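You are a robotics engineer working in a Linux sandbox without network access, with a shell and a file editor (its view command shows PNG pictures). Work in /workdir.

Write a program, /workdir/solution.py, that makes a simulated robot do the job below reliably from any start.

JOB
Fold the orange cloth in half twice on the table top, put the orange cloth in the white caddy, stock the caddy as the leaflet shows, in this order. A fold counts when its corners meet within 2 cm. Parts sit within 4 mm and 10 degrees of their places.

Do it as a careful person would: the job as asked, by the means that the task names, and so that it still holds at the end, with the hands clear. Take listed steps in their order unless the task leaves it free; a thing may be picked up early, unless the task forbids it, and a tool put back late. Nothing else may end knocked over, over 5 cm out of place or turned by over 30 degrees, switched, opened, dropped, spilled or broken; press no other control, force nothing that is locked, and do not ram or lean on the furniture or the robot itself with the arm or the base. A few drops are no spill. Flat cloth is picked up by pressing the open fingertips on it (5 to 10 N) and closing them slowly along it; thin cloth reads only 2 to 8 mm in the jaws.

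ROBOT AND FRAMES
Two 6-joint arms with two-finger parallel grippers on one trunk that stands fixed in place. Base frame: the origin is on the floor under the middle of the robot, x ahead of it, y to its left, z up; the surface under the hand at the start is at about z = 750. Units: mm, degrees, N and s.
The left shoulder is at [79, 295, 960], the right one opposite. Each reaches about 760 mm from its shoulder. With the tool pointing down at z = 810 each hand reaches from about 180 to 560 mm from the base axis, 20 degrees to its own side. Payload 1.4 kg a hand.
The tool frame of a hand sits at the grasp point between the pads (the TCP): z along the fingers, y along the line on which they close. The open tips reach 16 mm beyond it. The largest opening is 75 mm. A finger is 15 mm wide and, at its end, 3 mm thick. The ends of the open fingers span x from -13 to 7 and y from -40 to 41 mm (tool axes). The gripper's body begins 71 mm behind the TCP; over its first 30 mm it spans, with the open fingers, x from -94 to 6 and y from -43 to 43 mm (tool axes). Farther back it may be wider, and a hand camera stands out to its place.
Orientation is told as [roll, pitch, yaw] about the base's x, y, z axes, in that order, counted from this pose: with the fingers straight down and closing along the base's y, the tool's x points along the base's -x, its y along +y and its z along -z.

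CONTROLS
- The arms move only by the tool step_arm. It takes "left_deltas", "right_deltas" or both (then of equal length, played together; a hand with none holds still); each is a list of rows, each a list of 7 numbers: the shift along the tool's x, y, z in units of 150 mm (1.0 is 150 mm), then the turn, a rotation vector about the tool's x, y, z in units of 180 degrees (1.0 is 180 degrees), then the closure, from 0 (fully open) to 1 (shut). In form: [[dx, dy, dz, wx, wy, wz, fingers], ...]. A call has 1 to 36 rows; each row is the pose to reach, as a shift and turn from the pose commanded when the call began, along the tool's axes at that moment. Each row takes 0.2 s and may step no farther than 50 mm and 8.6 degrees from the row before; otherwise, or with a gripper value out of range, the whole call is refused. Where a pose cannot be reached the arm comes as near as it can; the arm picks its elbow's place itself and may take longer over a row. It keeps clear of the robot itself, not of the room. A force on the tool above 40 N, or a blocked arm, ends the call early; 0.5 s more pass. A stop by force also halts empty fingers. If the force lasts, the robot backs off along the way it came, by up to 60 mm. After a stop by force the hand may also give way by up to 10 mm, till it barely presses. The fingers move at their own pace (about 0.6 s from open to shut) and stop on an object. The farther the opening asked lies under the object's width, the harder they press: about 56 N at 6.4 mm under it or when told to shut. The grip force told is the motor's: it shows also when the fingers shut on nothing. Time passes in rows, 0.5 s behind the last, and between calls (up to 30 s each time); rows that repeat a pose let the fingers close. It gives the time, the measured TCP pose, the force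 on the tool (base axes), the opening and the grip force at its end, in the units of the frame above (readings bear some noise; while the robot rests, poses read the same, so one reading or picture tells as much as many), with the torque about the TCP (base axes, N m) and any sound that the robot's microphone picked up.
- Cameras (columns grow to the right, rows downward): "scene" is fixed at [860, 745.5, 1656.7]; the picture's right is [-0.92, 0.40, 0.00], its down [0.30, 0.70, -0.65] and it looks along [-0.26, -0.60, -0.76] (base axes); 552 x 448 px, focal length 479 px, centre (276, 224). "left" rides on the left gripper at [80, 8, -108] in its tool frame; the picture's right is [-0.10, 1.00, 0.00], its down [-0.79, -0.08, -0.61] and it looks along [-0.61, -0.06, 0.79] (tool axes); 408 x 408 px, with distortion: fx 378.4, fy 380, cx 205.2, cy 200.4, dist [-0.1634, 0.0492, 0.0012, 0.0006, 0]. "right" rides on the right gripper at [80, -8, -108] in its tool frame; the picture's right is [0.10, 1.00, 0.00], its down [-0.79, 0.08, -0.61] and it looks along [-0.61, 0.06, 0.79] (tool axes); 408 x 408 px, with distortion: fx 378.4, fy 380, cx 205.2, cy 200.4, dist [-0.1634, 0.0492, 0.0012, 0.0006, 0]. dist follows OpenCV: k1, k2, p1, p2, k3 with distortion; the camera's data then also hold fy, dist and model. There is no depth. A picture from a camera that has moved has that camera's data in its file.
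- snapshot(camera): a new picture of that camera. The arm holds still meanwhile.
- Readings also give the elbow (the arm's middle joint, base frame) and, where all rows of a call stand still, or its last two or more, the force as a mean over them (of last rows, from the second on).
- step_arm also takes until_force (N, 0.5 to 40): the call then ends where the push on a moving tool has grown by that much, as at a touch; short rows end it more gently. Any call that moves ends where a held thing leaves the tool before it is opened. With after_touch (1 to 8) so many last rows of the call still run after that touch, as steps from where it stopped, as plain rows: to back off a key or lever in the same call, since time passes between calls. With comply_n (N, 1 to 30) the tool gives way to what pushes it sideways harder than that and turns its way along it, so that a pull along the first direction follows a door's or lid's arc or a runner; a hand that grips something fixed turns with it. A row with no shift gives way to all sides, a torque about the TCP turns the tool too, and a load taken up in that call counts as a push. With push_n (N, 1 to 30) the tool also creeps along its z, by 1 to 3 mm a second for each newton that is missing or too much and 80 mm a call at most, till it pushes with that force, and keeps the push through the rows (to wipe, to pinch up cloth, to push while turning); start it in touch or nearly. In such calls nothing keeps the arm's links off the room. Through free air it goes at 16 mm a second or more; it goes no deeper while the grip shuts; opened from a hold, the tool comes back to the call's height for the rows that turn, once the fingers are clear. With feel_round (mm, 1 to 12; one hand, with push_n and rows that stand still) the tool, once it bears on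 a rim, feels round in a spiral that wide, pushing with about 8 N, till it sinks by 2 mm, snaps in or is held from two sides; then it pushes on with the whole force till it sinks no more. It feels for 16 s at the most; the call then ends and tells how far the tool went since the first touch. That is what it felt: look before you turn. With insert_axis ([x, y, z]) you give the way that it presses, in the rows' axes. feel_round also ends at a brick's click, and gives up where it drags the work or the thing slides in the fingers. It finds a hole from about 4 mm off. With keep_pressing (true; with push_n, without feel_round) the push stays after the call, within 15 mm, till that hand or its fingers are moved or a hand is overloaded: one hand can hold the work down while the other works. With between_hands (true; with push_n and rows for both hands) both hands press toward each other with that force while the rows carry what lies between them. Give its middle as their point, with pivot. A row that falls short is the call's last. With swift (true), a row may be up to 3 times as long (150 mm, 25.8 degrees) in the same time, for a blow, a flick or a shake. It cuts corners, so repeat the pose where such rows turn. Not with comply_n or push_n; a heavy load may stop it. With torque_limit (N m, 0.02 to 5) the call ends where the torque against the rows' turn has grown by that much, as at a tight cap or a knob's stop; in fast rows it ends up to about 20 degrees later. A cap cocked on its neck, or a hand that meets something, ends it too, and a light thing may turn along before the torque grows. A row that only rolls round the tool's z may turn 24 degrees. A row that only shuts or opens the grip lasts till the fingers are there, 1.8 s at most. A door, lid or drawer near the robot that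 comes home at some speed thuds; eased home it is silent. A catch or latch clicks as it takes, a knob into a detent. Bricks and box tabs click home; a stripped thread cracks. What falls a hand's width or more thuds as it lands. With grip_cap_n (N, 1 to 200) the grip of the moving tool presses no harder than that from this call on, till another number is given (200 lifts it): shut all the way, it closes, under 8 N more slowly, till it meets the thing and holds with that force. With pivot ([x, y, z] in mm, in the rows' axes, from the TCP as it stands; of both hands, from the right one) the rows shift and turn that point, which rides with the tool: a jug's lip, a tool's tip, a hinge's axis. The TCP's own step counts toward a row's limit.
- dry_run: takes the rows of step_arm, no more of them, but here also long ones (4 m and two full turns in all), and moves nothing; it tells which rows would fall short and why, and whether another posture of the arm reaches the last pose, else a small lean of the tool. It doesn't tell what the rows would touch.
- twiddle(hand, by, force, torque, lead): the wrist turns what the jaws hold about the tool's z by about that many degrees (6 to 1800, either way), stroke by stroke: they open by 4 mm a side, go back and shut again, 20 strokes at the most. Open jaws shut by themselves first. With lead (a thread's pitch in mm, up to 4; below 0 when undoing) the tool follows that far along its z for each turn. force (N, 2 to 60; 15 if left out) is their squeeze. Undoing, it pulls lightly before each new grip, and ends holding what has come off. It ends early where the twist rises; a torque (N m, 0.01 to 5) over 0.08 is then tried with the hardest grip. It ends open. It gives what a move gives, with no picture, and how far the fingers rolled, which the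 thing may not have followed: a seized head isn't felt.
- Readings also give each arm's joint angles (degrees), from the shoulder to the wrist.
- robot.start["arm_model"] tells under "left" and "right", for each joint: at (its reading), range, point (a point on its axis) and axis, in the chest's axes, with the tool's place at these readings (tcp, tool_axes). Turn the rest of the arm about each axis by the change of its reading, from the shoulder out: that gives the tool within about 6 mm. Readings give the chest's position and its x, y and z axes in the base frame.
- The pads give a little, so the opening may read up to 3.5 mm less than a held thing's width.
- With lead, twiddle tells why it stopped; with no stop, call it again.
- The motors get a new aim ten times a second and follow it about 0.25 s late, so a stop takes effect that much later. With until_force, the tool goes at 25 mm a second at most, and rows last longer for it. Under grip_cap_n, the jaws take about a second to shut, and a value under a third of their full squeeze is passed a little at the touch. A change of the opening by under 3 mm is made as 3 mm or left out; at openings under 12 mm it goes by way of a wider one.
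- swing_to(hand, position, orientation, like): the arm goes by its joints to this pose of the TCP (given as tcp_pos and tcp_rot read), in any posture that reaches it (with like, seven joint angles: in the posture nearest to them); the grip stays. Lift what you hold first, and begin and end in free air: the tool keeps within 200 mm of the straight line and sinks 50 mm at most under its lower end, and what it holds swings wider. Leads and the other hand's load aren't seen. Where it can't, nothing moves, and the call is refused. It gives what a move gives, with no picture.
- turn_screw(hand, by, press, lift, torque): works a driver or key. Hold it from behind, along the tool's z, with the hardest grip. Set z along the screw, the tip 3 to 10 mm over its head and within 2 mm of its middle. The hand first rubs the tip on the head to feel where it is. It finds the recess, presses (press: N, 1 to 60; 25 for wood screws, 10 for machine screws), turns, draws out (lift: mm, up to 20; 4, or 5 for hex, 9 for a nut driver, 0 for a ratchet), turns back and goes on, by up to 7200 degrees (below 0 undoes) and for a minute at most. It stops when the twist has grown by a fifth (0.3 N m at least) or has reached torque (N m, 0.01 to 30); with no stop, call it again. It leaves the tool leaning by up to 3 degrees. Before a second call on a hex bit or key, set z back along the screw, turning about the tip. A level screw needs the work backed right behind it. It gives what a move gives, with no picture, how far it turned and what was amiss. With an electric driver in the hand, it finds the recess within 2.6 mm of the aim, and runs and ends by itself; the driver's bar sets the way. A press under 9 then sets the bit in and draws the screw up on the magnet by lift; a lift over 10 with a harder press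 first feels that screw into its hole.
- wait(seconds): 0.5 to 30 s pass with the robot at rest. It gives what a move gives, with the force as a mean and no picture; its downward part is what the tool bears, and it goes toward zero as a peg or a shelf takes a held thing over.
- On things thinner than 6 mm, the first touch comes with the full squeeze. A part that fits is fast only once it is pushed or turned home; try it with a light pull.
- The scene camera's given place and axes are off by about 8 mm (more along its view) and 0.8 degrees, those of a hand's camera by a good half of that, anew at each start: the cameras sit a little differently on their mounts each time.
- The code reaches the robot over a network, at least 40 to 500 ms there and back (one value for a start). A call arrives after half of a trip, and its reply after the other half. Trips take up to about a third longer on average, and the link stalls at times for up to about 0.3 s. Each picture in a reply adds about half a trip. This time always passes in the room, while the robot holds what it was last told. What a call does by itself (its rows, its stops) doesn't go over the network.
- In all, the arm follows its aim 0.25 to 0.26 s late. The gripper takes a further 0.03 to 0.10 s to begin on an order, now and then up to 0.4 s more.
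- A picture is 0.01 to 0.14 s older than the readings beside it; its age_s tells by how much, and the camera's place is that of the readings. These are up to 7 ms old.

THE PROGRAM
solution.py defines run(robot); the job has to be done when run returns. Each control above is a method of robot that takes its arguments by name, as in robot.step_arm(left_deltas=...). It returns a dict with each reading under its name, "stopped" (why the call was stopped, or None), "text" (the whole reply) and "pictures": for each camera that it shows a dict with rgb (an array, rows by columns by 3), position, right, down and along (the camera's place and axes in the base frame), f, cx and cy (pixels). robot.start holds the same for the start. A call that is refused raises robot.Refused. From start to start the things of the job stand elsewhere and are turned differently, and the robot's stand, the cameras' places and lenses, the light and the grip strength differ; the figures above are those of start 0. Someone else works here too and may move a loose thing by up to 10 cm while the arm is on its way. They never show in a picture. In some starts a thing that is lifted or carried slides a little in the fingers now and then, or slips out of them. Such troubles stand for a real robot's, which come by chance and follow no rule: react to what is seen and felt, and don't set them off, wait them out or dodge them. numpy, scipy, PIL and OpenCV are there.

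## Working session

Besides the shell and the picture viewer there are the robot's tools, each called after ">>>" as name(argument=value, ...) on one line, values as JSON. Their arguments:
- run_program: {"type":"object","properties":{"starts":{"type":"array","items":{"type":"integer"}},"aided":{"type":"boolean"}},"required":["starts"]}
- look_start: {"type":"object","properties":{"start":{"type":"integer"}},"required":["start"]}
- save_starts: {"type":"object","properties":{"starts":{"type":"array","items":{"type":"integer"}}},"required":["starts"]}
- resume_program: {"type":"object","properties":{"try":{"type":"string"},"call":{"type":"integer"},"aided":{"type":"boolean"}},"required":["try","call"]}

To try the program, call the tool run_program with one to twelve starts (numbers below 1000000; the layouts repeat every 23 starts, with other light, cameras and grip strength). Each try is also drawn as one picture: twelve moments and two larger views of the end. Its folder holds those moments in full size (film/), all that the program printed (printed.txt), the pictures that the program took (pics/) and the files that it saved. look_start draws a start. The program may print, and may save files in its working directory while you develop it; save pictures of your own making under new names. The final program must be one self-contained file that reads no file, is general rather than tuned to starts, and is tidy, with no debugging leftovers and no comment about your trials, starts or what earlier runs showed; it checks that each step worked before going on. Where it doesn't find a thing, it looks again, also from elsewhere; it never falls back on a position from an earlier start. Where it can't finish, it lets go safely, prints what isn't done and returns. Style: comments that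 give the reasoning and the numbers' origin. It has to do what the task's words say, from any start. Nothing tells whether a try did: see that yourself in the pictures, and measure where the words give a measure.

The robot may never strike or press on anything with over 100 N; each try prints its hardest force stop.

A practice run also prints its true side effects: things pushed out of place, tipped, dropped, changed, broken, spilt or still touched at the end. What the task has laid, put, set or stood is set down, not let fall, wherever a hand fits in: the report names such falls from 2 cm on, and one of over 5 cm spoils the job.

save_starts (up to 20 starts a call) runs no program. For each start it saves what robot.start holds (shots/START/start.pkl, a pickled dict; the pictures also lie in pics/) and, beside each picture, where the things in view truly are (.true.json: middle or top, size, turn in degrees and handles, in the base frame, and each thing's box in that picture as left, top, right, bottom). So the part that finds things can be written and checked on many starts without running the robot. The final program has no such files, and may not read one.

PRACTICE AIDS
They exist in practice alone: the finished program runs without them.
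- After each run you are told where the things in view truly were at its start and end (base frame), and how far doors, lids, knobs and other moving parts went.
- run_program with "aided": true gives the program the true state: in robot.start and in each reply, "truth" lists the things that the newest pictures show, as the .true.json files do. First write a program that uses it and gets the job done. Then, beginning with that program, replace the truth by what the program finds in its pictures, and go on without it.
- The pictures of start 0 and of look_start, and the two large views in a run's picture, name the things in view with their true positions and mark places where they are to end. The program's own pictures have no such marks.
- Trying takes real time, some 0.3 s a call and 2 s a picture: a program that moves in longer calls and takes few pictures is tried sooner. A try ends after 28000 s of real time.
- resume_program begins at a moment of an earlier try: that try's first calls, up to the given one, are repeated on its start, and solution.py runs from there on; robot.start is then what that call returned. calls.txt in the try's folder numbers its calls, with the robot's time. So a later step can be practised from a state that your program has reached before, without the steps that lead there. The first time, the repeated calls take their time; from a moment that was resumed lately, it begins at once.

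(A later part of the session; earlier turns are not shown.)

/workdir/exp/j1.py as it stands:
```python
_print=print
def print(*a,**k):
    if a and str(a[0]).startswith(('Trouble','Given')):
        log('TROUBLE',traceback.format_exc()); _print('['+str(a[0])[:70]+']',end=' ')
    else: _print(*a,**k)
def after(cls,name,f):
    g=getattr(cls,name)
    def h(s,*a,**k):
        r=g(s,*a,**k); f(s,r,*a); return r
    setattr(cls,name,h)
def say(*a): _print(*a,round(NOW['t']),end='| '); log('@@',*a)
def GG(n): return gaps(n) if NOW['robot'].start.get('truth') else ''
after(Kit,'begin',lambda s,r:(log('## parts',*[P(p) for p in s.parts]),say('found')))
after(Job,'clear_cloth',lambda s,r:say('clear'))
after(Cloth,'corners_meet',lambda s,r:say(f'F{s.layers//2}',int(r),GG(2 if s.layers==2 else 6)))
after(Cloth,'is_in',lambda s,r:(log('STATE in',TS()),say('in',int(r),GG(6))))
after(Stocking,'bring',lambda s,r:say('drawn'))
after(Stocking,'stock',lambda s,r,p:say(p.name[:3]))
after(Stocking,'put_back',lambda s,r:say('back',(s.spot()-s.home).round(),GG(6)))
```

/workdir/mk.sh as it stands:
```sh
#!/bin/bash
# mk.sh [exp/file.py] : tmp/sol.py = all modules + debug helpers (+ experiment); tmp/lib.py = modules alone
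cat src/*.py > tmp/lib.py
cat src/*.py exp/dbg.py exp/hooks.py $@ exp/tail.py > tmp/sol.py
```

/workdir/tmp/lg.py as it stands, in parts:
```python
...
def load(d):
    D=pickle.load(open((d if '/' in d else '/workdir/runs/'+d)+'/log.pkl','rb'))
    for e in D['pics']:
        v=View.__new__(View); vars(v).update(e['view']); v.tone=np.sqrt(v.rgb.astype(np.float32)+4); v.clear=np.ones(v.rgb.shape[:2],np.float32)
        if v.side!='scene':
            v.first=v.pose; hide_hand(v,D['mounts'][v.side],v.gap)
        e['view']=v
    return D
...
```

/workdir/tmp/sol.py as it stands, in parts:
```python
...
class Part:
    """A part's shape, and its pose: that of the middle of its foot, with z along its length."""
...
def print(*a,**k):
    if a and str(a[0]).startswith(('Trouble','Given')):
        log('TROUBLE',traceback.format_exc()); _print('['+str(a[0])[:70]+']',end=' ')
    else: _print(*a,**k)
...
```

```bash
cd /workdir; ./mk.sh exp/j1.py; cat exp/fakes.py; cat exp/dbg.py exp/hooks.py exp/tail.py; ls runs/065_start2576* 2>/dev/null; ls runs | tail -12
```

```text
import json,glob
def _truth():
    T=[]
    for f in glob.glob(f'/workdir/shots/{START}/pics/*.true.json'): T+=json.load(open(f))['things']
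    return T
def _begin(s):
    for side,arm in s.arms.items(): arm.swing(PARKED[side])
    c=find(_truth(),'white caddy','top') or find(json.load(open('/workdir/shots/20/pics/000_scene.true.json'))['things'],'white caddy','top')
    s.guess(s.CADDY,np.r_[c['top'][:2],c['yaw']],np.eye(3)); s.room.frame=s.caddy
    s.guess(s.EDGE,np.r_[carried(s.caddy,-170*Y)[:2],c['yaw']],np.eye(3)); return []
Survey.begin=_begin
_TN=dict(zip(OUTLINES,('sealed blue spray','small refill bottle','small water bottle','orange funnel','neck brush')))
def _rec(s,part,views):
    t=find(_truth(),_TN[part.name])
    if t is None: return s.room.at(*{'spray':(560,110),'refill bottle':(500,60),'water bottle':(500,130),'funnel':(500,210),'brush':(563,205)}[part.name],6),np.eye(3)
    c=vec(*t['centre'])
    if t['tilt']<30: return at_height(c,756),np.eye(3)
    d=s.room.frame[1][:,0]*np.sign(s.room.local(c)[0]-500); return at_height(c,750+part.radius)-d*part.length/2,along(d)
Kit.recognise=lambda *a:(_rec(*a),True)
Kit.see_places=lambda s:setattr(s,"level",s.room.at(*grid((500,520,540,630,650,670),(60,80,100,120,140,160,200,220),(3,)).T))
Part.fit=lambda s,v,pose,*a:((pose[0]-(5*Z if len(a)>2 and a[0][0]==3 else 0),pose[1]),.6)
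sight_caddy=lambda *a:None
_g=grip
def grip(o,**k):
    r=_g(o,**k)
    for a,rows in o.items():
        if rows[-1]==0:
            P=[p for p in NOW['K'].parts if p.pose is not None and clearance(np.r_[a.pose[0],0][None],p.balls())[0]<6]
            if P: a.gap=2*P[0].radius-1.5
    return r
_ki=Kit.__init__
def _kinit(s,*a): NOW['K']=s; _ki(s,*a)
Kit.__init__=_kinit
Stocking.sight_seat=lambda s,p,*a:s.seat(p)
def _meas(s,depth=60):
    g=NOW.pop('goal',None)
    if g is not None: s.corners=g
    elif s.layers==1: s.corners=vec((160,10),(403,45))
    S=s.survey; S.look(min(s.kit.arms,key=lambda a:norm(s.room.at(*s.corners.mean(0))-TURRET[a.side])),s.room.at(*s.corners.T),340)
Cloth.measure=_meas
_dr=Cloth.drag
def _drag(s,a,b):
    _dr(s,a,b); import inspect; NOW['goal']=inspect.currentframe().f_back.f_locals['goals']
Cloth.drag=_drag
cloth_corner=lambda *a:None
Cloth.has_moved=lambda *a:False
_ci=Cloth.__init__
def _cinit(s,*a): NOW['C']=s; _ci(s,*a)
Cloth.__init__=_cinit
_g2=grip
def grip(o,**k):
    r=_g2(o,**k)
    for a,rows in o.items():
        if rows[-1]==0 and loc(fingertips(a))[1]<8 and 'C' in NOW: a.gap=NOW["C"].top*.45
    return r
Cloth.corners_meet=lambda s:(s.measure(),True)[1]
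_isin=Cloth.is_in
Cloth.is_in=lambda s:(_isin(s),True)[1]


# ---- development only
import pickle, os, time, traceback
np.set_printoptions(suppress=True,precision=1,linewidth=220)
LOG=[]; NOW={}; _F=open('log.txt','w')
START=int(os.getcwd().split('start')[-1]) if 'start' in os.getcwd() else int(os.environ.get('K',0))
def log(*a): print(f"{NOW.get('t',0):6.1f} c{NOW.get('n',0)}",*a,file=_F,flush=True)
def extra(r): return ' '.join(l for l in r['text'].split('\n') if not l.startswith(('left_','right_','chest','time_s','stopped','truth','left joints','right joints')))[:200]
class Spy:
    def __init__(s,r): s.r=r; s.start=r.start; s.Refused=r.Refused; NOW['robot']=s; NOW['truth']=r.start.get('truth')
    def __getattr__(s,n):
        def f(**k):
            o=getattr(s.r,n)(**k); NOW['t']=o.get('time_s',NOW.get('t',0)); NOW['n']=NOW.get('n',0)+1; NOW['reply']=o
            if n=='snapshot': NOW['truth']=o.get('truth')
            return o
        return f
def loc(p): 
    r=NOW['S'].room
    return p if r.frame is None else r.local(p)
_drive=drive
def drive(paths,free=True,**o):
    s=_drive(paths,free,**o)
    for a,p in paths.items():
        log('  go',a.side[0],len(p),loc(fingertips(a)),'e',a.pose[0]-p[-1][0],turn_of(a.pose[1]@p[-1][1].T),'F',a.force,'gap',a.gap,s or '',extra(NOW['reply']) if s else '')
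    return s
_grip=grip
def grip(o,**k):
    s=_grip(o,**k); log('  grip',[(a.side[0],round(r[-1],1),a.gap) for a,r in o.items()],k or '',s or ''); return s
_init=Survey.__init__
def init(s,*a): NOW['S']=s; _init(s,*a)
Survey.__init__=init
_picture=Survey.picture
def picture(s,arm):
    v=_picture(s,arm); LOG.append(dict(view=v,truth=NOW['truth'],t=NOW.get('t'),x=s.x.copy(),mounts=dict(s.mounts),frame=s.room.frame,tool=arm.pose,tag=traceback.extract_stack()[-3].name)); v.n=len(LOG)-1
    log('PIC',len(LOG)-1,arm.side,LOG[-1]['tag']); return v
Survey.picture=picture
def scene():
    v=View(NOW['robot'].snapshot(camera='scene')['pictures']['scene']); v.side='scene'
    LOG.append(dict(view=v,truth=NOW['truth'],t=NOW.get('t'),frame=NOW['S'].room.frame,tag='scene')); return len(LOG)-1
def traced(cls,name,show=lambda r:r):
    f=getattr(cls,name)
    def g(*a,**k):
        t=time.process_time(); r=f(*a,**k); log(name,show(r),f'{time.process_time()-t:.2f}s'); return r
    setattr(cls,name,g)
traced(Survey,'see_caddy'); traced(Survey,'see_edge'); traced(Room,'route',lambda r:(len(r[0]),round(r[1],1))); traced(Survey,'vantage',lambda r:r is not None)
def find(truth,name,key='centre'):
    return next((t for t in truth or () if t['name']==name and key in t),None)
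def save():
    out=[dict(e,view={k:x for k,x in vars(e['view']).items() if k not in('tone','clear')}) for e in LOG]
    S=NOW.get('S')
    pickle.dump(dict(pics=out,start=NOW['robot'].start.get('truth'),x=S and S.x,cov=S and S.cov,mounts=S and S.mounts,frame=S and S.room.frame),open('log.pkl','wb'))
TN=dict(zip(OUTLINES,('sealed blue spray','small refill bottle','small water bottle','orange funnel','neck brush')))
def P(part): return None if part.pose is None else (loc(part.pose[0]),part.pose[1][:,2].round(2))
def hook(cls,name,show):
    f=getattr(cls,name)
    def g(s,*a,**k):
        t=time.process_time(); r=f(s,*a,**k); log('##',name,*show(s,r,*a),f'{time.process_time()-t:.1f}s'); return r
    setattr(cls,name,g)
def tl(l): return round(np.degrees(np.arctan2(-l[1][2,0],-l[1][2,2])))
hook(Kit,'check',lambda s,r,p,v,pose,*a:(p.name,round(r[1],2),loc(r[0][0]),r[0][0]-pose[0],p.level))
hook(Kit,'plan',lambda s,r,p,*a:(p.name,r and (r[0].side,tl(r[1]),r[1][0].round(),loc(r[2][0]))))
hook(Kit,'in_hand',lambda s,r,v,*a:(r,s.hold[0],round(heading(s.hold[1][::-2,2]),1),loc(s.held[0])))
hook(Stocking,'sight_seat',lambda s,r,p,*a:(None if r is None else (r-s.seat(p),loc(r)),))
hook(Stocking,'sits',lambda s,r,p,v,*a:(p.name,r))
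hook(Stocking,'wall_grip',lambda s,r,*a:(r[0].side,r[1][0],tl(r[1])))
hook(Stocking,'locate',lambda s,r,*a:(s.spot(),))
def true_frame():
    if 'F' not in NOW:
        c=next((c for c in (find(t,'white caddy','top') for t in [NOW['robot'].start.get('truth')]+[e['truth'] for e in LOG]) if c),None)
        if c is None: return NOW['S'].room.frame
        f=flat_pose(vec(*c['top'][:2],c['yaw'])); NOW['F']=carried(f,-170*Y),f[1]
    return NOW['F']
def TC(truth=None):
    c=find(truth or NOW['truth'],'orange cloth')
    if c is None: return None
    F=true_frame(); C=(vec(*c['own_corners'])-F[0])@F[1]
    if 'idx' not in NOW: NOW['idx']=[int((C[:,:2]@d).argmax()) for d in((-1,-1),(1,-1),(1,1),(-1,1))]
    return C[NOW['idx']]
def TS():
    if not NOW['robot'].start.get('truth'): return ''
    C=TC(); return '' if C is None else 'T '+' '.join(','.join(str(round(x)) for x in c) for c in C)
def state(tag,arm=None):
    if not NOW['robot'].start.get('truth'): return
    if arm: NOW['S'].picture(arm)
    else: scene()
    log('STATE',tag,len(LOG)-1,TS())
def gaps(n):
    C=TC(); return None if C is None else [round(norm((C[i]-C[j])[:2])) for i,j in((0,3),(1,2),(0,1),(2,3),(0,2),(1,3))[:n]]
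hook(Cloth,'measure',lambda s,r,*a:(s.corners.ravel(),TS()))
hook(Cloth,'rim_below',lambda s,r,*a:(len(r[0]),TS()))
hook(Cloth,'has_moved',lambda s,r,*a:(r,))
hook(Cloth,'plan_turn',lambda s,r,*a:(s.inset,round(r[0],1),a[0],r[1].side,r[2],r[3]))
hook(Cloth,'seek',lambda s,r,*a:(r,))
hook(Cloth,'lay',lambda s,r,*a:(a[1],))
hook(Cloth,'choose',lambda s,r,*a:(round(r[0],1),))
hook(Cloth,'drag',lambda s,r,*a:(a[0].ravel(),a[1].ravel()))
_cc=cloth_corner
def cloth_corner(*a):
    r=_cc(*a); log('corner',a[1:],r); return r
_scoop=Cloth.scoop
def scoop(s,takes,wary):
    r=_scoop(s,takes,wary); log('## scoop',r,[(a.side[0],t[0],t[1],a.gap,s.tip(a),s.hooks.get(a)) for a,t in takes.items()]); print('s',*[a.gap for a in takes],end=' ')
    state('scooped',next(iter(takes)))
    return r
Cloth.scoop=scoop
_lg=Cloth.let_go
def let_go(s,jaws,*r):
    state('laid '+str([(s.tip(a),s.hooks[a],s.jaws(a.pose[1],jaws[a])) for a in jaws]).replace('array',''),next(iter(jaws)))
    _lg(s,jaws,*r); state('free',next(iter(jaws)))
Cloth.let_go=let_go
_con=Room.contrive
def contrive(s,w,*a):
    r=_con(s,w,*a); d={a.side[0]:(loc(w[a][0]).round(),turn_of(w[a][1].T@r[a][1]).round(),round(float(s.strain(a,r[a],4,('left','right'))),1)) for a in w}
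    d={k:v for k,v in d.items() if abs(v[1]).max()>4 or v[2]>1}
    if d: log('  contrive',str(d).replace('array',''))
    return r
Room.contrive=contrive
def attempt(K,part,f):
    for k in range(4):
        try: return f(part)
        except Cramped as e: log('CRAMPED',e); print('[cramped]',end=' '); K.make_room(part)
        except Trouble as e: log('TROUBLE',traceback.format_exc()); print(f'[{e}]',end=' '); K.after_trouble()
    raise Trouble('gave up')


_run=run
def run(robot):
    try: _run(Spy(robot))
    except Exception as e:
        log(traceback.format_exc()); print('CRASH',repr(e)[:200])
    finally: save()
064_start2565
064_start2566
064_start2569
064_start2574
065_start2583
065_start2585
065_start2586
065_start2587
065_start2590
065_start2591
065_start2596
065_start2597
```

```bash
cd /workdir; cat src/20_arm.py src/25_shape.py
```

```text
# ------------------------------------------------------------------ moving the arms

class Trouble(Exception):
    """A step that cannot be carried out as planned."""


FULL_GAP = 75.0
ROW_MM, ROW_DEG, MAX_ROWS = 48.0, 8.3, 36    # just inside the limits of step_arm
# Friction lets each joint trail its command by about this many degrees. These are first guesses:
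# every free move refines them.
JOINT_PLAY = vec(0.42, 1.1, 0.95, 0.9, 0.85, 0.85)
JOINT_GIVE = vec(0.5, 0.5, 0.42, 2.2, 3.5, 3.5)    # degrees per N m, from pressing on the table
# The gears' slack: a link stays this far behind its motor (measured with the hand cameras).
BACKLASH = vec(0.2, 0.07, 0.05, 0.05, 0.1, 0.1)
# Why the tool is not where it is read, each with its usual size: zero errors of the six joints
# (degrees), shift (mm) and turn of the tool, shift and turn of the arm's foot.
FLAW_SIZES = np.r_[0.6, 0.6, 0.9, 2.0, 1.6, 1.2, [2.5] * 3, 0.4, 0.4, 0.9, [3.0] * 3, 0.6, 0.6, 0.3]
FLAW_GROUPS = [6, 9, 12, 15]


def flawed(side, q, flaws):
    joint, tool_shift, tool_turn, base_shift, base_turn = np.split(flaws, FLAW_GROUPS)
    place, axes = forward(side, q + joint)
    foot = turn(base_turn)
    return TURRET[side] + base_shift + (place + axes @ tool_shift - TURRET[side]) @ foot.T, foot @ axes @ turn(tool_turn)


def sample(ways, speed):
    """One pose per 0.2 s row along straight pieces through equally many poses per way, easing in and out."""
    spans = np.max([[max(mm / (0.2 * speed), deg / np.clip(0.06 * speed, 3, 7), 1e-3)
                     for mm, deg in map(apart, way[:-1], way[1:])] for way in ways], 0)
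    marks = np.r_[0, np.cumsum(spans)]
    steps = np.r_[0.5, np.ones(int(np.ceil(marks[-1] - 1.3))), 0.55, 0.25] if marks[-1] > 1.3 else np.ones(2)
    where = np.interp(np.cumsum(steps) / steps.sum() * marks[-1], marks, np.arange(len(marks)))
    index = np.minimum(where.astype(int), len(marks) - 2)
    return [[blend(way[i], way[i + 1], w - i) for i, w in zip(index, where)] for way in ways]


class Arm:
    """One arm. Poses given to it and taken from it are true ones, not the motors' readings."""

    def __init__(self, robot, side):
        self.robot, self.side = robot, side
        self.flaws = np.zeros(len(FLAW_SIZES))
        self.opening = FULL_GAP
        self.load = np.zeros((0, 4))    # what the hand holds, as balls in tool axes
        # Per joint: the middle and the half width of its play, their covariance, and the side of
        # the play (-1 to 1) that the command is on.
        self.play = np.c_[np.zeros(6), JOINT_PLAY]
        self.play_cov = np.tile(np.diag([0.05, 0.03]), (6, 1, 1))
        self.lead = np.zeros(6)
        self.take(robot.start)
        self.command = self.reading

    def take(self, reply):
        def get(name):
            return reply[f"{self.side}_{name}"]
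        self.reading = vec(*get("tcp_pos")), from_rpy(get("tcp_rot"))
        self.force, self.gap = vec(*get("wrist_force")), get("finger_gap")

    @property
    def q(self):
        return inverse(self.side, self.reading)

    @property
    def pose(self):
        return flawed(self.side, self.q - BACKLASH * self.lead, self.flaws)

    def joints(self, pose, least_bend=-np.inf):
        """The motor angles that truly give this pose."""
        joint, tool_shift, tool_turn, base_shift, base_turn = np.split(self.flaws, FLAW_GROUPS)
        back = turn(-base_turn)
        axes = back @ pose[1] @ turn(-tool_turn)
        place = TURRET[self.side] + (pose[0] - TURRET[self.side] - base_shift) @ back.T - axes @ tool_shift
        return inverse(self.side, (place, axes), least_bend) - joint

    def bearing(self, point):
        return heading(point - TURRET[self.side])

    def commands(self, path, onward=False):
        """The poses to command so that the joints, trailing by their play, follow the path. If it goes
        `onward` the way the joints have come, they keep their present trail, which is more exact."""
        middle, half = self.play.T
        trail = inverse(self.side, self.command) - self.q
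        self.lead = np.clip((trail - middle) / half, -1, 1)
        before, aims = self.q - BACKLASH * self.lead, []
        for pose, q in zip(path, np.clip(self.joints(stacked(path), 10), JOINT_LOW - 3, JOINT_HIGH + 1)):
            if apart(flawed(self.side, q, self.flaws), pose)[0] > 30:
                raise Trouble(f"the {self.side} arm cannot reach {pose[0].round()}")
            if not onward:
                self.lead = np.clip(self.lead + (q - before) / 0.1, -1, 1)
                trail = middle + self.lead * half
            aims.append(q + trail + self.lead * BACKLASH)
            before = q
        return list(zip(*forward(self.side, np.array(aims))))

    def learn(self, q_before):
        """Kalman step: a joint that has just moved freely trails by one half of its play. One that
        sticks although it trails by more shows that the play is wider."""
        trail = inverse(self.side, self.command) - self.q
        travel = abs(self.q - q_before)
        self.play_cov += np.eye(2) * 0.003 * min(1 + travel.max() / 8, 4)
        stuck = self.lead * (trail - self.play[:, 0]) > self.play[:, 1] + 0.2
        for j in np.flatnonzero(((travel > 0.2) | stuck) & (abs(self.lead) > 0.99)):
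            h = vec(1, self.lead[j])
            # Stick and slip scatter it by 0.2 degrees; after a fast move the joint is still creeping.
            noise = 0.04 + (travel[j] / 25) ** 2
            gain = self.play_cov[j] @ h / (h @ self.play_cov[j] @ h + noise)
            self.play[j] += gain * (trail[j] - h @ self.play[j])
            self.play_cov[j] -= np.outer(gain, h @ self.play_cov[j])
        self.play[:, 1] = np.clip(self.play[:, 1], 0.4 * JOINT_PLAY, 2 * JOINT_PLAY)

    def row(self, command, opening):
        place, axes = self.command
        return np.r_[axes.T @ (command[0] - place) / 150, turn_of(axes.T @ command[1]) / 180,
                     np.clip(1 - opening / FULL_GAP, 0, 1)].tolist()

    def move(self, *poses, speed=200, opening=None, free=True, **options):
        """Goes through the poses at `speed` mm/s. Returns why it was stopped, or None."""
        if opening is not None:
            self.opening = opening
        return glide({self: poses}, speed, free, **options)

    def arc(self, start, goal):
        """Poses on the way on which every joint turns evenly; it stays within reach if its ends do."""
        a, b = self.joints(start, 10), self.joints(goal, 10)
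        return list(zip(*flawed(self.side, np.linspace(a, b, int(abs(b - a).max() / 5) + 2)[1:], self.flaws)))

    def settle(self, pose, within=1.0, tries=2):
        for _ in range(tries):
            mm, deg = apart(self.pose, pose)
            if mm < within and deg < 0.6 * within:
                break
            self.move(pose, speed=60)

    def relax(self):
        """Ends a push where the hand has got to, so that it does not spring on when it comes free."""
        self.move(self.pose, speed=60, free=False)

    def leaning(self, pose, point, force):
        """The pose to aim at so that the hand, held at `pose`, pushes with `force` at `point` (tool axes).
        Aiming straight into the table instead would make the soft wrist skid."""
        q = self.joints(pose, 10)

        def place(q):
            return carried(flawed(self.side, q, self.flaws), point)

        torques = force @ jacobian(place, q)[1] * np.degrees(1e-3)
        return flawed(self.side, np.clip(q + JOINT_GIVE * torques, JOINT_LOW, JOINT_HIGH), self.flaws)

    def swing(self, pose):
        """A move by the joints. Its aim is absolute, so it also makes the command known exactly."""
        q_before, q = self.q, self.joints(pose)
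        self.lead = np.sign(q - q_before)
        command = forward(self.side, q + self.play[:, 0] + self.lead * self.play[:, 1])
        self.take(self.robot.swing_to(hand=self.side, position=command[0].tolist(),
                                      orientation=to_rpy(command[1]).tolist()))
        self.command = command
        self.learn(q_before)


def drive(paths, free=True, onward=False, openings=None, **options):
    """Plays equally long paths, given by arm, as may be an opening for each pose. Returns why they were
    stopped, or None."""
    arms = list(paths)
    q_before = [arm.q for arm in arms]
    rows, numbers = [tuple(arm.command for arm in arms)], [0]
    for number, goal in enumerate(zip(*[arm.commands(paths[arm], onward) for arm in arms])):
        last = rows[-1]
        n = int(max(max(mm / ROW_MM, deg / ROW_DEG) for mm, deg in map(apart, last, goal))) + 1
        rows += [tuple(blend(a, b, k / n) for a, b in zip(last, goal)) for k in range(1, n + 1)]
        numbers += [number] * n
    for first in range(1, len(rows), MAX_ROWS):
        part = rows[first:first + MAX_ROWS]
        deltas = {arm.side + "_deltas": [] for arm in arms}
        for i, arm in enumerate(arms):
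            for row, number in zip(part, numbers[first:]):
                arm.opening = openings[arm][number] if openings else arm.opening
                deltas[arm.side + "_deltas"].append(arm.row(row[i], arm.opening))
        reply = arms[0].robot.step_arm(**deltas, **options)
        stopped = reply["stopped"] or ("out of reach" if "out of reach" in reply["text"] else None)
        for i, arm in enumerate(arms):
            arm.take(reply)
            arm.command = part[-1][i]
            if stopped and "measured one" in stopped:
                arm.command = arm.reading
            elif stopped:
                # The command then rests on the rows' way, level with the tool.
                way = [r[i] for r in rows[first - 1:first + MAX_ROWS]]
                way = [blend(a, b, s) for a, b in zip(way[:-1], way[1:]) for s in np.linspace(0, 1, 12)]
                arm.command = min(way, key=lambda pose: np.dot(apart(pose, arm.reading), (1, 0.3)))
                arm.play_cov[:, 0, 0] += 0.3
        if stopped:
            return stopped
    if free:
        for arm, q in zip(arms, q_before):
            arm.learn(q)
    return None


def glide(ways, speed, free=True, **options):
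    """Takes each arm through its poses, all in step."""
    return drive(dict(zip(ways, sample([[arm.pose, *way] for arm, way in ways.items()], speed))), free, **options)


def grip(openings, **options):
    """Plays a row for each opening, given by arm, and leaves the arms' commands as they are."""
    deltas = {arm.side + "_deltas": [arm.row(arm.command, o) for o in rows] for arm, rows in openings.items()}
    reply = next(iter(openings)).robot.step_arm(**deltas, **options)
    for arm, rows in openings.items():
        arm.take(reply)
        arm.opening = rows[-1]
        if reply["stopped"]:
            arm.command, arm.opening = arm.reading, arm.gap
    return reply["stopped"]


# ------------------------------------------------------------------ keeping clear

# The hand as balls (x, y, z, radius) in tool axes, after pictures of it. For a finger, y counts
# outward from its pad.
FINGER_BALLS = np.array([(x, out, z, r) for z, out, r, xs in (
    (13, 1.5, 3, (-2, 4)), (0, 2, 4, (-13, -4, 4)), (-15, 3, 5, (-22, -9, 4)), (-32, 5, 7, (-32, -14, 4)),
    (-50, 9, 10, (-55, -35, -15, 3)), (-61, 12, 12, (-92, -72, -50, -25, 0))) for x in xs], float)
BODY_BALLS = np.array([*[(x, y, -78, 16) for x in (-80, -44, -8) for y in (-30, 0, 30)],
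                       *[(-44, 0, z, 31) for z in (-105, -135, -165, -185)], (-82, 0, -100, 25),
                       *[(x, 0, -108, 8) for x in (0, 20, 40, 60)], (80, 0, -108, 24)], float)
# Behind the wrist, as far as dry_run keeps the other arm off: its motor, its link, the forearm and the elbow.
# Rows give the way back along upper arm, forearm and link, the way across the link, and the radius.
ARM_BALLS = np.array([(0, 0, 0, 70, 34), (0, 0, 0.6 * WRIST_LINK, 0, 48),
                      *[(0, s, WRIST_LINK, 0, 40 if s < 250 else 75) for s in range(0, 260, 50)]])
TIP_BALLS = 10    # so many of the first balls are the fingers' ends
FINGERTIPS = vec(2, 0, 16)
SIGHT = unit(vec(-0.42, 0, 0.91))    # tool axes: the middle of what the camera sees past the open fingers
# Where a hand waits: drawn back to its own side, out of the other's way and of the scene camera's view.
PARKED = {"left": (vec(230, 470, 1000), tool(20, 20)), "right": (vec(230, -470, 1000), tool(-20, 20))}


def body(arm, pose, gap):
    """The hand, its load and the forearm as balls in the base frame."""
    finger = FINGER_BALLS + vec(0, gap / 2, 0, 0)
    hand = np.vstack([np.stack([finger, finger * vec(1, -1, 1, 1)], 1).reshape(-1, 4), BODY_BALLS, arm.load])
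    q = inverse(arm.side, pose)
    ways = np.concatenate([links(q), links(q + vec(0, 0, 0, 90, 0, 0))[..., 2:, :]], -2)
    forearm = (pose[0] + pose[1] @ WRIST_IN_TOOL)[..., None, :] - ARM_BALLS[:, :4] @ ways
    centres = np.concatenate([pose[0][..., None, :] + hand[:, :3] @ pose[1].swapaxes(-1, -2), forearm], -2)
    radii = np.broadcast_to(np.r_[hand[:, 3], ARM_BALLS[:, 4]], centres.shape[:-1])
    return np.concatenate([centres, radii[..., None]], -1)


def clearance(balls, others):
    """For each ball, the air between it and the nearest of the others."""
    a, b = balls[..., :3], others[..., :3]
    squares = (a * a).sum(-1)[..., None] + (b * b).sum(-1)[..., None, :] - 2 * a @ b.swapaxes(-1, -2)
    return (np.sqrt(np.maximum(squares, 0)) - others[..., None, :, 3]).min(-1) - balls[..., 3]


def box(pose, xs, ys, zs):
    """A box over these ranges in a pose's frame, as its middle's pose and its half sizes."""
    low, high = np.array([xs, ys, zs], float).T
    return (carried(pose, (low + high) / 2), pose[1]), (high - low) / 2


def off_box(balls, pose, half):
    beyond = abs((balls[..., :3] - pose[0]) @ pose[1]) - half
    return norm(np.maximum(beyond, 0)) + np.minimum(beyond.max(-1), 0) - balls[..., 3]


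def placed(point, axes, anchor=FINGERTIPS):
    """The pose with these axes that brings `anchor` (tool axes) to `point`."""
    place = point - (axes @ anchor[..., None])[..., 0]
    return place, np.broadcast_to(axes, (*place.shape, 3))


def fingertips(arm):
    return carried(arm.pose, FINGERTIPS)


class Room:
    """What the hands keep clear of, by name: boxes, and things made of balls. Its frame has its origin
    on the table's near edge, x along that edge to the right and y into the table."""

    def __init__(self, arms):
        self.arms, self.frame = arms, None
        self.berth = 0    # mm that are kept from the things over and above the margins
        base = np.zeros(3), np.eye(3)
        # The robot's beam and turrets reach as far as dry_run lets a hand come. Until the table has
        # been searched, the hands stay above bottle height.
        self.boxes = {"beam": [box(base, (-100, 173), (-440, 440), (755, 858))],
                      "unknown": [box(base, (0, 2000), (-2000, 2000), (0, TABLE_Z + 125))]}
        self.things = {"turrets": np.array([(*place[:2], z, 75) for place in TURRET.values() for z in (880, 940)])}

    def at(self, x, y, z=0.0):
        return carried(self.frame, np.stack(np.broadcast_arrays(x, y, z), -1))

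    def local(self, points):
        return (points - self.frame[0]) @ self.frame[1]

    def other(self, arm):
        return next(other for other in self.arms.values() if other is not arm)

    def air(self, balls, but=()):
        """For each ball of a hand, the air around it. The fingers' ends may touch the table."""
        gaps = [clearance(balls, np.vstack([thing for name, thing in self.things.items() if name not in but])) - self.berth]
        for name, boxes in self.boxes.items():
            for one in boxes if name not in but else ():
                gaps.append(off_box(balls, *one))
                if name == "table":
                    gaps[-1] += 4    # its height is well known
                    gaps[-1][..., :TIP_BALLS] = 100
        return np.min(gaps, 0)

    def misfits(self, arm, pose, gap, but=(), margin=10):
        """By how much a pose comes too near to the joints' limits and to all that is not named in `but`."""
        balls, other, q = body(arm, pose, gap), self.other(arm), arm.joints(pose)
        # The robot refuses to come near its beam, and goes by the motors' readings.
        beam = off_box(body(arm, forward(arm.side, q), gap), *self.boxes["beam"][0]).min(-1, keepdims=True)
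        out = [6 - joint_room(q), (margin - self.air(balls, but)) / 3, 2 * (3 - beam) * ("beam" not in but)]
        if other.side not in but:
            out.append(crowding(balls, body(other, other.pose, other.gap)))
        return np.maximum(np.concatenate(out, -1), 0)

    def strain(self, *args, **options):
        return (self.misfits(*args, **options) ** 2).sum(-1)

    def contrive(self, wishes, gap, like):
        """Turns each hand as little as need be about its fingertips, so that it is within reach and clear;
        least readily about the line on which it closes, which would twist the cloth. A wish is (point, axes)
        by arm. Returns the poses by arm."""
        but = [arm.side for arm in wishes]

        def poses(x):
            return {arm: placed(point, axes @ turn(x[..., 3 * i:3 * i + 3]))
                    for i, (arm, (point, axes)) in enumerate(wishes.items())}

        def misses(x):
            tried = poses(x)
            out = [x / np.tile((40, 10, 20), len(wishes)), *[self.misfits(arm, pose, gap, but) for arm, pose in tried.items()]]
            if len(tried) == 2:
                out.append(crowding(*[body(arm, pose, gap) for arm, pose in tried.items()]))
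            return np.concatenate(out, -1)

        def slope(step):
            tried = misses(start + step + 0.01 * np.eye(len(step) + 1, len(step), -1))
            return (tried[1:] - tried[0]).T / 0.01

        start = np.concatenate([turn_of(axes.T @ like[arm][1]) for arm, (_, axes) in wishes.items()])
        fit = least_squares(lambda step: misses(start + step), 0 * start, slope, x_scale=10, ftol=1e-3, max_nfev=25)
        return poses(start + fit.x)

    def route(self, arm, goal, but=()):
        """The clearest of the ways that rise, go over by the joints and come down, and its strain."""
        start, gap = arm.pose, max(arm.gap, arm.opening)
        ends = self.strain(arm, stacked([start, goal]), gap, but, margin=18).max()    # no way avoids these

        def rise(pose, height, back, aside):
            way = Z - back * pose[1][:, 2] * vec(1, 1, 0) - back * toward(arm.bearing(pose[0]))
            way += aside * toward(heading(pose[0] - self.other(arm).pose[0]))
            q = arm.joints(shifted(pose, np.outer(np.linspace(0, height, int(height / 25) + 1), way)), 16)
            # Where the wrist would come near a limit, the hand leans instead.
            q[:, 3:] = np.clip(q, np.minimum(JOINT_LOW + 6, q[0]), np.maximum(JOINT_HIGH - 6, q[0]))[:, 3:]
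            return list(zip(*flawed(arm.side, q, arm.flaws)))

        best = (np.inf, None, None)
        asides = (0,) if self.other(arm).side in but else (0, 0.9)
        weights = vec(1, 1, 900, 200) / 150
        for up, down, back, aside in sorted(grid(*[(0, 45, 95, 150, 210)] * 2, (0, 0.35), asides), key=weights.dot):
            detour = weights @ (up, down, back, aside)
            if best[0] < detour + 0.3:
                break
            first, last = rise(start, up, back, aside), rise(goal, down, back, aside)[::-1]
            way = [*first[1:], *arm.arc(first[-1], last[0]), *last[1:]]
            strains = self.strain(arm, stacked(way), gap, but, margin=18)
            # Going straight up or down beside a thing is safe at any distance, crossing is not.
            strain = max(strains.max() - ends, 0) + strains[len(first) - 1:-len(last)].sum()
            best = min(best, (strain + detour, strain, way), key=lambda option: option[0])
        return best[2], best[1]

    def travel(self, arm, goal, but=(), opening=None, speed=230, ask=True):
        """Takes a hand through free air to a pose; an empty other hand that is in the way is parked."""
        other = self.other(arm)
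        way, strain = self.route(arm, goal, (*but, other.side))
        if crowding(body(arm, stacked(way), arm.gap), body(other, other.pose, other.gap)).any():
            if ask and not len(other.load):
                self.park(other, ask=False)
            way, strain = self.route(arm, goal, but)
        if strain > 300:
            raise Trouble(f"the {arm.side} hand has no clear way")
        stopped = arm.move(*way, speed=speed, opening=opening)
        if stopped == "out of reach":    # the robot finds the arms too near to each other
            self.step_aside(arm)
            stopped = arm.move(*self.route(arm, goal, but)[0], speed=speed)
        if stopped:
            raise Trouble(f"the {arm.side} hand was stopped on its way: {stopped}")

    def step_aside(self, arm):
        """Moves a hand by 60 mm to where it has the most room."""
        poses = placed(arm.pose[0] + 60 * unit(grid((-1, 0, 1), (-1, 0, 1), (0.3, 1))), arm.pose[1], np.zeros(3))
        arm.move(chosen(poses, self.strain(arm, poses, arm.gap, margin=25).argmin()), speed=100)

    def park(self, arm, ask=True):
        if apart(arm.pose, PARKED[arm.side])[0] > 40:
            self.travel(arm, PARKED[arm.side], ask=ask)


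def crowding(balls, others):
    """By how much two arms are too near. The robot's own check refuses moves from about 15 mm on, and goes
    by the motors' readings."""
    return np.maximum(40 - clearance(balls, others), 0) / 3
```

```bash
cd /workdir; python fake.py 10 | sed 's/\[[0-9, ]*\]//g'; grep -an "TROUBLE" -A16 tmp/fk/log.txt | head -40 | cut -c1-170; grep -a "## plan\|## locate" tmp/fk/log.txt | cut -c1-170 | tail -22
```

```text
found 13| clear 39| s 2.7 2.7 s 5.4 s 10.8 in 0  262| drawn 341| spr 392| ref 420| wat 465| [Trouble: the right arm cannot reach [389.  81. 872.]] [Trouble: the right arm cannot reach [395.  80. 870.]] [Trouble: the right arm cannot reach [396.  79. 868.]] [Trouble: the right arm cannot reach [396.  79. 868.]] [Trouble: the right arm cannot reach [395.  79. 868.]] [Trouble: the right arm cannot reach [395.  79. 868.]] bru 688| fun 730| back [ 0.  0. -0.]  754| The job is done.
10 time 757 cpu 21.5
495: 481.8 c276 TROUBLE Traceback (most recent call last):
496-  File "/workdir/tmp/sol.py", line 2676, in attempt
497-    return step() if part is None else step(part)
498-                                       ~~~~^^^^^^
499-  File "/workdir/tmp/sol.py", line 2902, in h
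500-    r=g(s,*a,**k); f(s,r,*a); return r
501-  File "/workdir/tmp/sol.py", line 2647, in stock
502-    foot = self.insert()
503-  File "/workdir/tmp/sol.py", line 2586, in insert
504-    arm.move(shifted(kit.setting(foot, pose), (HOLE_DEPTH + 20) * Z), speed=50)
505-    ~~~~~~~~^^^^^^^^^^^^^^^^^^^^^^^^^^^^^^^^^^^^^^^^^^^^^^^^^^^^^^^^^^^^^^^^^^^
506-  File "/workdir/tmp/sol.py", line 295, in move
507-    return glide({self: poses}, speed, free, **options)
508-  File "/workdir/tmp/sol.py", line 376, in glide
509-    return drive(dict(zip(ways, sample([[arm.pose, *way] for arm, way in ways.items()], speed))), free, **options)
510-  File "/workdir/tmp/sol.py", line 2792, in drive
511-    s=_drive(paths,free,**o)
--
548: 516.6 c292 TROUBLE Traceback (most recent call last):
549-  File "/workdir/tmp/sol.py", line 2676, in attempt
550-    return step() if part is None else step(part)
551-                                       ~~~~^^^^^^
552-  File "/workdir/tmp/sol.py", line 2902, in h
553-    r=g(s,*a,**k); f(s,r,*a); return r
554-  File "/workdir/tmp/sol.py", line 2647, in stock
555-    foot = self.insert()
556-  File "/workdir/tmp/sol.py", line 2586, in insert
557-    arm.move(shifted(kit.setting(foot, pose), (HOLE_DEPTH + 20) * Z), speed=50)
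558-    ~~~~~~~~^^^^^^^^^^^^^^^^^^^^^^^^^^^^^^^^^^^^^^^^^^^^^^^^^^^^^^^^^^^^^^^^^^^
559-  File "/workdir/tmp/sol.py", line 295, in move
560-    return glide({self: poses}, speed, free, **options)
561-  File "/workdir/tmp/sol.py", line 376, in glide
562-    return drive(dict(zip(ways, sample([[arm.pose, *way] for arm, way in ways.items()], speed))), free, **options)
563-  File "/workdir/tmp/sol.py", line 2792, in drive
564-    s=_drive(paths,free,**o)
--
601: 552.0 c308 TROUBLE Traceback (most recent call last):
602-  File "/workdir/tmp/sol.py", line 2676, in attempt
603-    return step() if part is None else step(part)
604-                                       ~~~~^^^^^^
 261.5 c143 ## plan spray ('right', -40, array([-1., -5., 59.]), array([630., 120.,   3.])) 0.6s
 261.5 c143 ## plan spray ('right', -45, array([ 1., -6., 59.]), array([630., 120.,   3.])) 0.7s
 261.5 c143 ## plan spray ('left', 65, array([-0., -7., 44.]), array([385.,  60.,   0.])) 0.5s
 261.5 c143 ## plan spray ('right', -50, array([-1., -6., 46.]), array([630., 120.,   3.])) 0.4s
 261.5 c143 ## plan spray ('right', 60, array([ 1., -7., 57.]), array([630., 120.,   3.])) 0.4s
 261.5 c143 ## plan spray None 0.0s
 261.5 c143 ## plan spray ('left', 100, array([-0., -8., 13.]), array([386. , 145. ,  17.5])) 0.4s
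 261.5 c143 ## plan spray ('left', 100, array([-0., -8., 13.]), array([386. , 145. ,  17.5])) 0.4s
 289.1 c157 ## plan spray ('left', 55, array([-0., -7., 58.]), array([630., 120.,   3.])) 0.4s
 340.9 c185 ## locate [275.2 140.  -90. ] 0.1s
 340.9 c185 ## plan spray ('left', 26, array([ 2.,  1., 57.]), array([372.9, 235.7,   4. ])) 0.2s
 392.1 c215 ## plan refill bottle ('left', 13, array([-3.,  0., 56.]), array([372.9, 186.7,   4. ])) 0.2s
 420.0 c236 ## plan water bottle ('left', 0, array([-3.,  0., 57.]), array([372.9, 135.8,   4. ])) 0.2s
 464.6 c266 ## plan funnel ('right', 13, array([-3., -1., 61.]), array([372.9,  79.9,   4. ])) 0.2s
 499.9 c283 ## plan funnel ('right', 13, array([-3., -1., 61.]), array([372.9,  79.9,   4. ])) 0.2s
 535.1 c299 ## plan funnel ('right', 13, array([-3., -1., 61.]), array([372.9,  79.9,   4. ])) 0.2s
 570.5 c315 ## plan funnel ('right', 13, array([-3., -1., 61.]), array([372.9,  79.9,   4. ])) 0.2s
 605.9 c331 ## plan funnel ('right', 13, array([-3., -1., 61.]), array([372.9,  79.9,   4. ])) 0.2s
 641.1 c347 ## plan funnel ('right', 13, array([-3., -1., 61.]), array([372.9,  79.9,   4. ])) 0.2s
 660.6 c358 ## plan brush ('right', 13, array([-3.,  0., 61.]), array([372.9,  36. ,   4. ])) 0.2s
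 704.0 c382 ## plan funnel ('left', 13, array([-2.,  2., 61.]), array([372.9,  79.9,   4. ])) 0.2s
 754.2 c414 ## locate [  0.  198.5  -0. ] 0.1s
```

```bash
cd /workdir; awk '$1>464 && $1<482' tmp/fk/log.txt | grep -av "^ *File\|^    \|vantage" | cut -c1-190; cat src/10_geometry.py | sed -n 95,175p
```

```text
 464.3 c265   go l 2 [377.7 131.7  99.3] e [-1.6 -0.2 -3.7] [0.4 0.5 0.2] F [0.9 1.3 0.1] gap 68.0  
 464.6 c266 PIC 67 left stock
 464.6 c266 ## sits water bottle True 0.0s
 464.6 c266 @@ wat
 464.6 c266 ## plan funnel ('right', 13, array([-3., -1., 61.]), array([372.9,  79.9,   4. ])) 0.2s
 464.6 c266 route (16, np.float64(0.0)) 0.00s
 464.6 c266 route (17, np.float64(0.0)) 0.00s
 468.3 c267   go l 15 [ 211.6 -310.9  233.8] e [-0.2  0.2 -0.5] [ 0.2 -0.4 -0.4] F [0.9 1.3 0.1] gap 68.0  
 468.3 c267 route (16, np.float64(0.0)) 0.01s
 471.6 c268   go r 13 [481.  202.2  80.7] e [ 1.8  1.8 -2.4] [-0.1 -0.3  0. ] F [ 0.   0.4 -0.2] gap 75.0  
 471.9 c269 PIC 68 right stock
 471.9 c269 ## check funnel 0.6 [478.  205.2   6. ] [-2.1 -0.8  0. ] 6.0 0.0s
 473.0 c270   go r 2 [485.4 202.3  63.2] e [-2.  -1.6 -5.6] [-0.1  0.7  0.5] F [ 0.   0.4 -0.2] gap 64.0  
 474.5 c271   go r 4 [475.8 204.9  51. ] e [ 2.4  2.2 -0.3] [-0.1 -0.5  0.1] F [ 0.   0.4 -0.2] gap 64.0  
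 475.6 c272   go r 2 [482.7 204.1  53.5] e [-2.8 -2.2  2.3] [0.1 0.5 0.2] F [ 0.   0.4 -0.2] gap 64.0  
 476.9 c273   grip [('r', 0, 3)] {'grip_cap_n': 45} 
 478.8 c274   go r 6 [480.9 204.  103. ] e [1.1 1.3 4.5] [ 0.  -0.6  0.1] F [ 0.   0.4 -0.2] gap 3  
 478.8 c274 route (13, np.float64(0.0)) 0.01s
 481.5 c275   go r 10 [376.6  76.1 118. ] e [-0.5  0.3 -5.6] [-0.6  0.   0.1] F [ 0.   0.4 -0.2] gap 3  
 481.8 c276 PIC 69 right stock
 481.8 c276 ## in_hand True [-12.7   1.5  64.6] 174.2 [358.2  92.9  73.7] 0.0s
 481.8 c276 TROUBLE Traceback (most recent call last):


def shifted(pose, shift):
    return pose[0] + shift, pose[1]


def nudged(pose, change):
    """A pose shifted by change[:3] and turned by change[3:], both in the axes it is told in."""
    return pose[0] + change[:3], turn(change[3:]) @ pose[1]


def stacked(poses):
    return tuple(map(np.array, zip(*poses)))


def chosen(poses, index):
    return poses[0][index], poses[1][index]


def blend(a, b, share):
    """The pose at `share` of the straight way from pose a to pose b."""
    return a[0] + share * (b[0] - a[0]), a[1] @ turn(share * turn_of(a[1].T @ b[1]))


def apart(a, b):
    """Distance in mm and angle in degrees between two poses."""
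    return norm(a[0] - b[0]), np.degrees(np.arccos(np.clip(((a[1] * b[1]).sum() - 1) / 2, -1, 1)))


def jacobian(function, x, step=1e-3):
    here = function(x)
    return here, np.stack([(function(x + step * e) - here) / step for e in np.eye(len(x))], -1)


# The arm in closed form, with the lengths and ranges of robot.start["arm_model"]: a turret, three
# pitch joints in one upright plane, then a swing and a roll of the wrist.
TURRET = {"left": vec(60, 300, 960), "right": vec(60, -300, 960)}
SHOULDER_OUT, UPPER_ARM, FOREARM, WRIST_LINK, FOREARM_BEND = 20.0, 264.0, 252.2, 74.0, 13.76
WRIST_IN_TOOL = vec(-44, 0, -166.3)
# The elbow's lower bound keeps 10 degrees from the stretched arm, where it cannot be steered.
JOINT_LOW = vec(-140, -88, FOREARM_BEND + 10, -88, 2, -118)
JOINT_HIGH = vec(140, 118, 175, 88, 178, 118)


def links(q):
    """Unit vectors along the upper arm, the forearm and the wrist's link."""
    pitch = np.radians(np.cumsum(q[..., 1:4], -1) - vec(0, FOREARM_BEND, 0))[..., None]
    return np.sin(pitch) * toward(q[..., 0])[..., None, :] + np.cos(pitch) * Z


def forward(side, q):
    wrist = TURRET[side] + SHOULDER_OUT * toward(q[..., 0]) + vec(UPPER_ARM, FOREARM, WRIST_LINK) @ links(q)
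    axes = about(Z, q[..., 0]) @ about(Y, q[..., 1:4].sum(-1)) @ about(X, q[..., 4] - 90) @ about(Z, q[..., 5])
    return wrist - axes @ WRIST_IN_TOOL, axes


def inverse(side, pose, least_bend=-np.inf):
    """Joint angles for a pose, elbow up. Beyond reach, the elbow's angle runs on below its bound, unless
    it is to keep a least bend: then the arm points at the pose."""
    wrist = pose[0] + pose[1] @ WRIST_IN_TOOL - TURRET[side]
    azimuth = heading(wrist)
    m = about(Z, -azimuth) @ pose[1]
    pitch = np.arctan2(m[..., 0, 2], m[..., 2, 2]) % (2 * np.pi)
    out = norm(wrist[..., :2]) - SHOULDER_OUT - WRIST_LINK * np.sin(pitch)
    up = wrist[..., 2] - WRIST_LINK * np.cos(pitch)
    c = (out ** 2 + up ** 2 - UPPER_ARM ** 2 - FOREARM ** 2) / (2 * UPPER_ARM * FOREARM)
    bend = np.maximum(np.where(c < 1, np.arccos(np.clip(c, -1, 1)), 1 - c), np.radians(least_bend))
    shoulder = np.arctan2(out, up) - np.arctan2(FOREARM * np.sin(bend), UPPER_ARM + FOREARM * np.cos(bend))
    shoulder, elbow = np.degrees(shoulder), np.degrees(bend) + FOREARM_BEND
    swing = 90 - np.degrees(np.arcsin(np.clip(m[..., 1, 2], -1, 1)))
    roll = np.degrees(np.arctan2(m[..., 1, 0], m[..., 1, 1]))
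    return np.stack([azimuth, shoulder, elbow, np.degrees(pitch) - shoulder - elbow, swing, roll], -1)


def joint_room(q):
    """Degrees left to each joint's nearer limit."""
    return np.minimum(q - JOINT_LOW, JOINT_HIGH - q)
```

```bash
cd /workdir; cat >> exp/fakes.py <<'EOF'
Part.swung=lambda s,v,pose,*a:pose
EOF
python fake.py 15 | sed 's/\[[0-9, ]*\]//g'; grep -a "## parts" tmp/fk/log.txt; ls shots/15/pics; python - <<'EOF'
import json
for f in ['scene']:
    for t in json.load(open(f'/workdir/shots/15/pics/000_{f}.true.json'))['things']: print({k:v for k,v in t.items() if k not in('box',)})
EOF
```

```text
found 14| clear 40| s 2.7 2.7 s 5.4 s 10.8 in 0  252| [Trouble: no hand can take the lying spray] [Trouble: no hand can take the lying spray] [Trouble: no room can be made around the spray] [Trouble: no hand can take the lying spray] [Trouble: no hand can take the lying spray] [Trouble: no room can be made around the spray] [Trouble: no hand can take the lying spray] [Trouble: no room can be made around the spray] drawn 352| [Trouble: no hand can take the lying spray] [Trouble: no room can be made around the spray] [Trouble: no hand can take the lying spray] [Trouble: no room can be made around the spray] [Trouble: no hand can take the lying spray] [Trouble: no room can be made around the spray] ref 398| wat 423| fun 472| bru 525| spr 604| back [ 0. -0. -0.]  632| The job is done.
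15 time 635 cpu 141.7
  14.0 c6 ## parts (array([586.2, 186.3,  15.5]), array([-0.7, -0.7,  0. ])) (array([436.2,  47. ,  18. ]), array([ 0.7,  0.7, -0. ])) (array([598.3, 102.8,  18. ]), array([-0.7, -0.7,  0. ])) (array([479.4, 211. ,   6. ]), array([0., 0., 1.])) (array([545.2, 217.4,   6. ]), array([0., 0., 1.]))
000_left.json
000_left.png
000_left.true.json
000_right.json
000_right.png
000_right.true.json
000_scene.json
000_scene.png
000_scene.true.json
{'name': 'orange cloth', 'centre': [513.0, 37.0, 754.0], 'corners': [[523.0, 211.0, 754.0], [339.0, 44.0, 753.0], [515.0, -128.0, 753.0], [672.0, 20.0, 753.0]], 'top_z': 776.0, 'own_corners': [[523.0, 211.0, 754.0], [339.0, 44.0, 753.0], [515.0, -128.0, 753.0], [672.0, 20.0, 753.0]], 'lies_open': 0.98}
{'name': 'table top', 'top': [885.0, -34.0, 750.0], 'size': [885.0, 1273.0], 'yaw': -45.0}
{'name': 'white caddy', 'top': [723.0, 210.0, 754.0], 'size': [240.0, 186.0], 'yaw': -135.0}
{'name': 'sealed blue spray', 'centre': [279.0, -257.0, 766.0], 'size': [31.0, 31.0, 116.0], 'yaw': -44.0, 'tilt': 90, 'foot_top_z': [744.0, 787.0]}
{'name': 'small refill bottle', 'centre': [359.0, 20.0, 771.0], 'size': [36.0, 36.0, 89.0], 'yaw': -39.0, 'tilt': 86, 'foot_top_z': [747.0, 795.0]}
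{'name': 'small water bottle', 'centre': [221.0, -197.0, 768.0], 'size': [36.0, 36.0, 89.0], 'yaw': 139.0, 'tilt': 90, 'foot_top_z': [747.0, 788.0]}
{'name': 'orange funnel', 'centre': [413.0, -158.0, 787.0], 'size': [46.0, 46.0, 62.0], 'yaw': -40.0, 'tilt': 0, 'foot_top_z': [756.0, 818.0]}
{'name': 'neck brush', 'centre': [371.0, -209.0, 812.0], 'size': [13.0, 13.0, 113.0], 'yaw': -40.0, 'tilt': 0, 'foot_top_z': [756.0, 869.0]}
{'name': 'kit board', 'centre': [345.0, -138.0, 769.0], 'size': [120.0, 200.0, 38.0], 'yaw': -130.0, 'tilt': 0, 'foot_top_z': [750.0, 788.0]}
{'name': 'wiping cloth', 'centre': [429.0, -343.0, 760.0], 'corners': [[548.0, -319.0, 753.0], [422.0, -262.0, 763.0], [297.0, -335.0, 767.0], [470.0, -434.0, 763.0]], 'top_z': 785.0, 'own_corners': [[439.0, -290.0, 753.0], [548.0, -319.0, 753.0], [480.0, -387.0, 760.0], [297.0, -335.0, 767.0]], 'lies_open': 0.65}
{'name': 'sponge', 'centre': [580.0, -170.0, 766.0], 'corners': [[601.0, -120.0, 753.0], [526.0, -169.0, 753.0], [559.0, -219.0, 753.0], [634.0, -170.0, 779.0]], 'top_z': 782.0}
```

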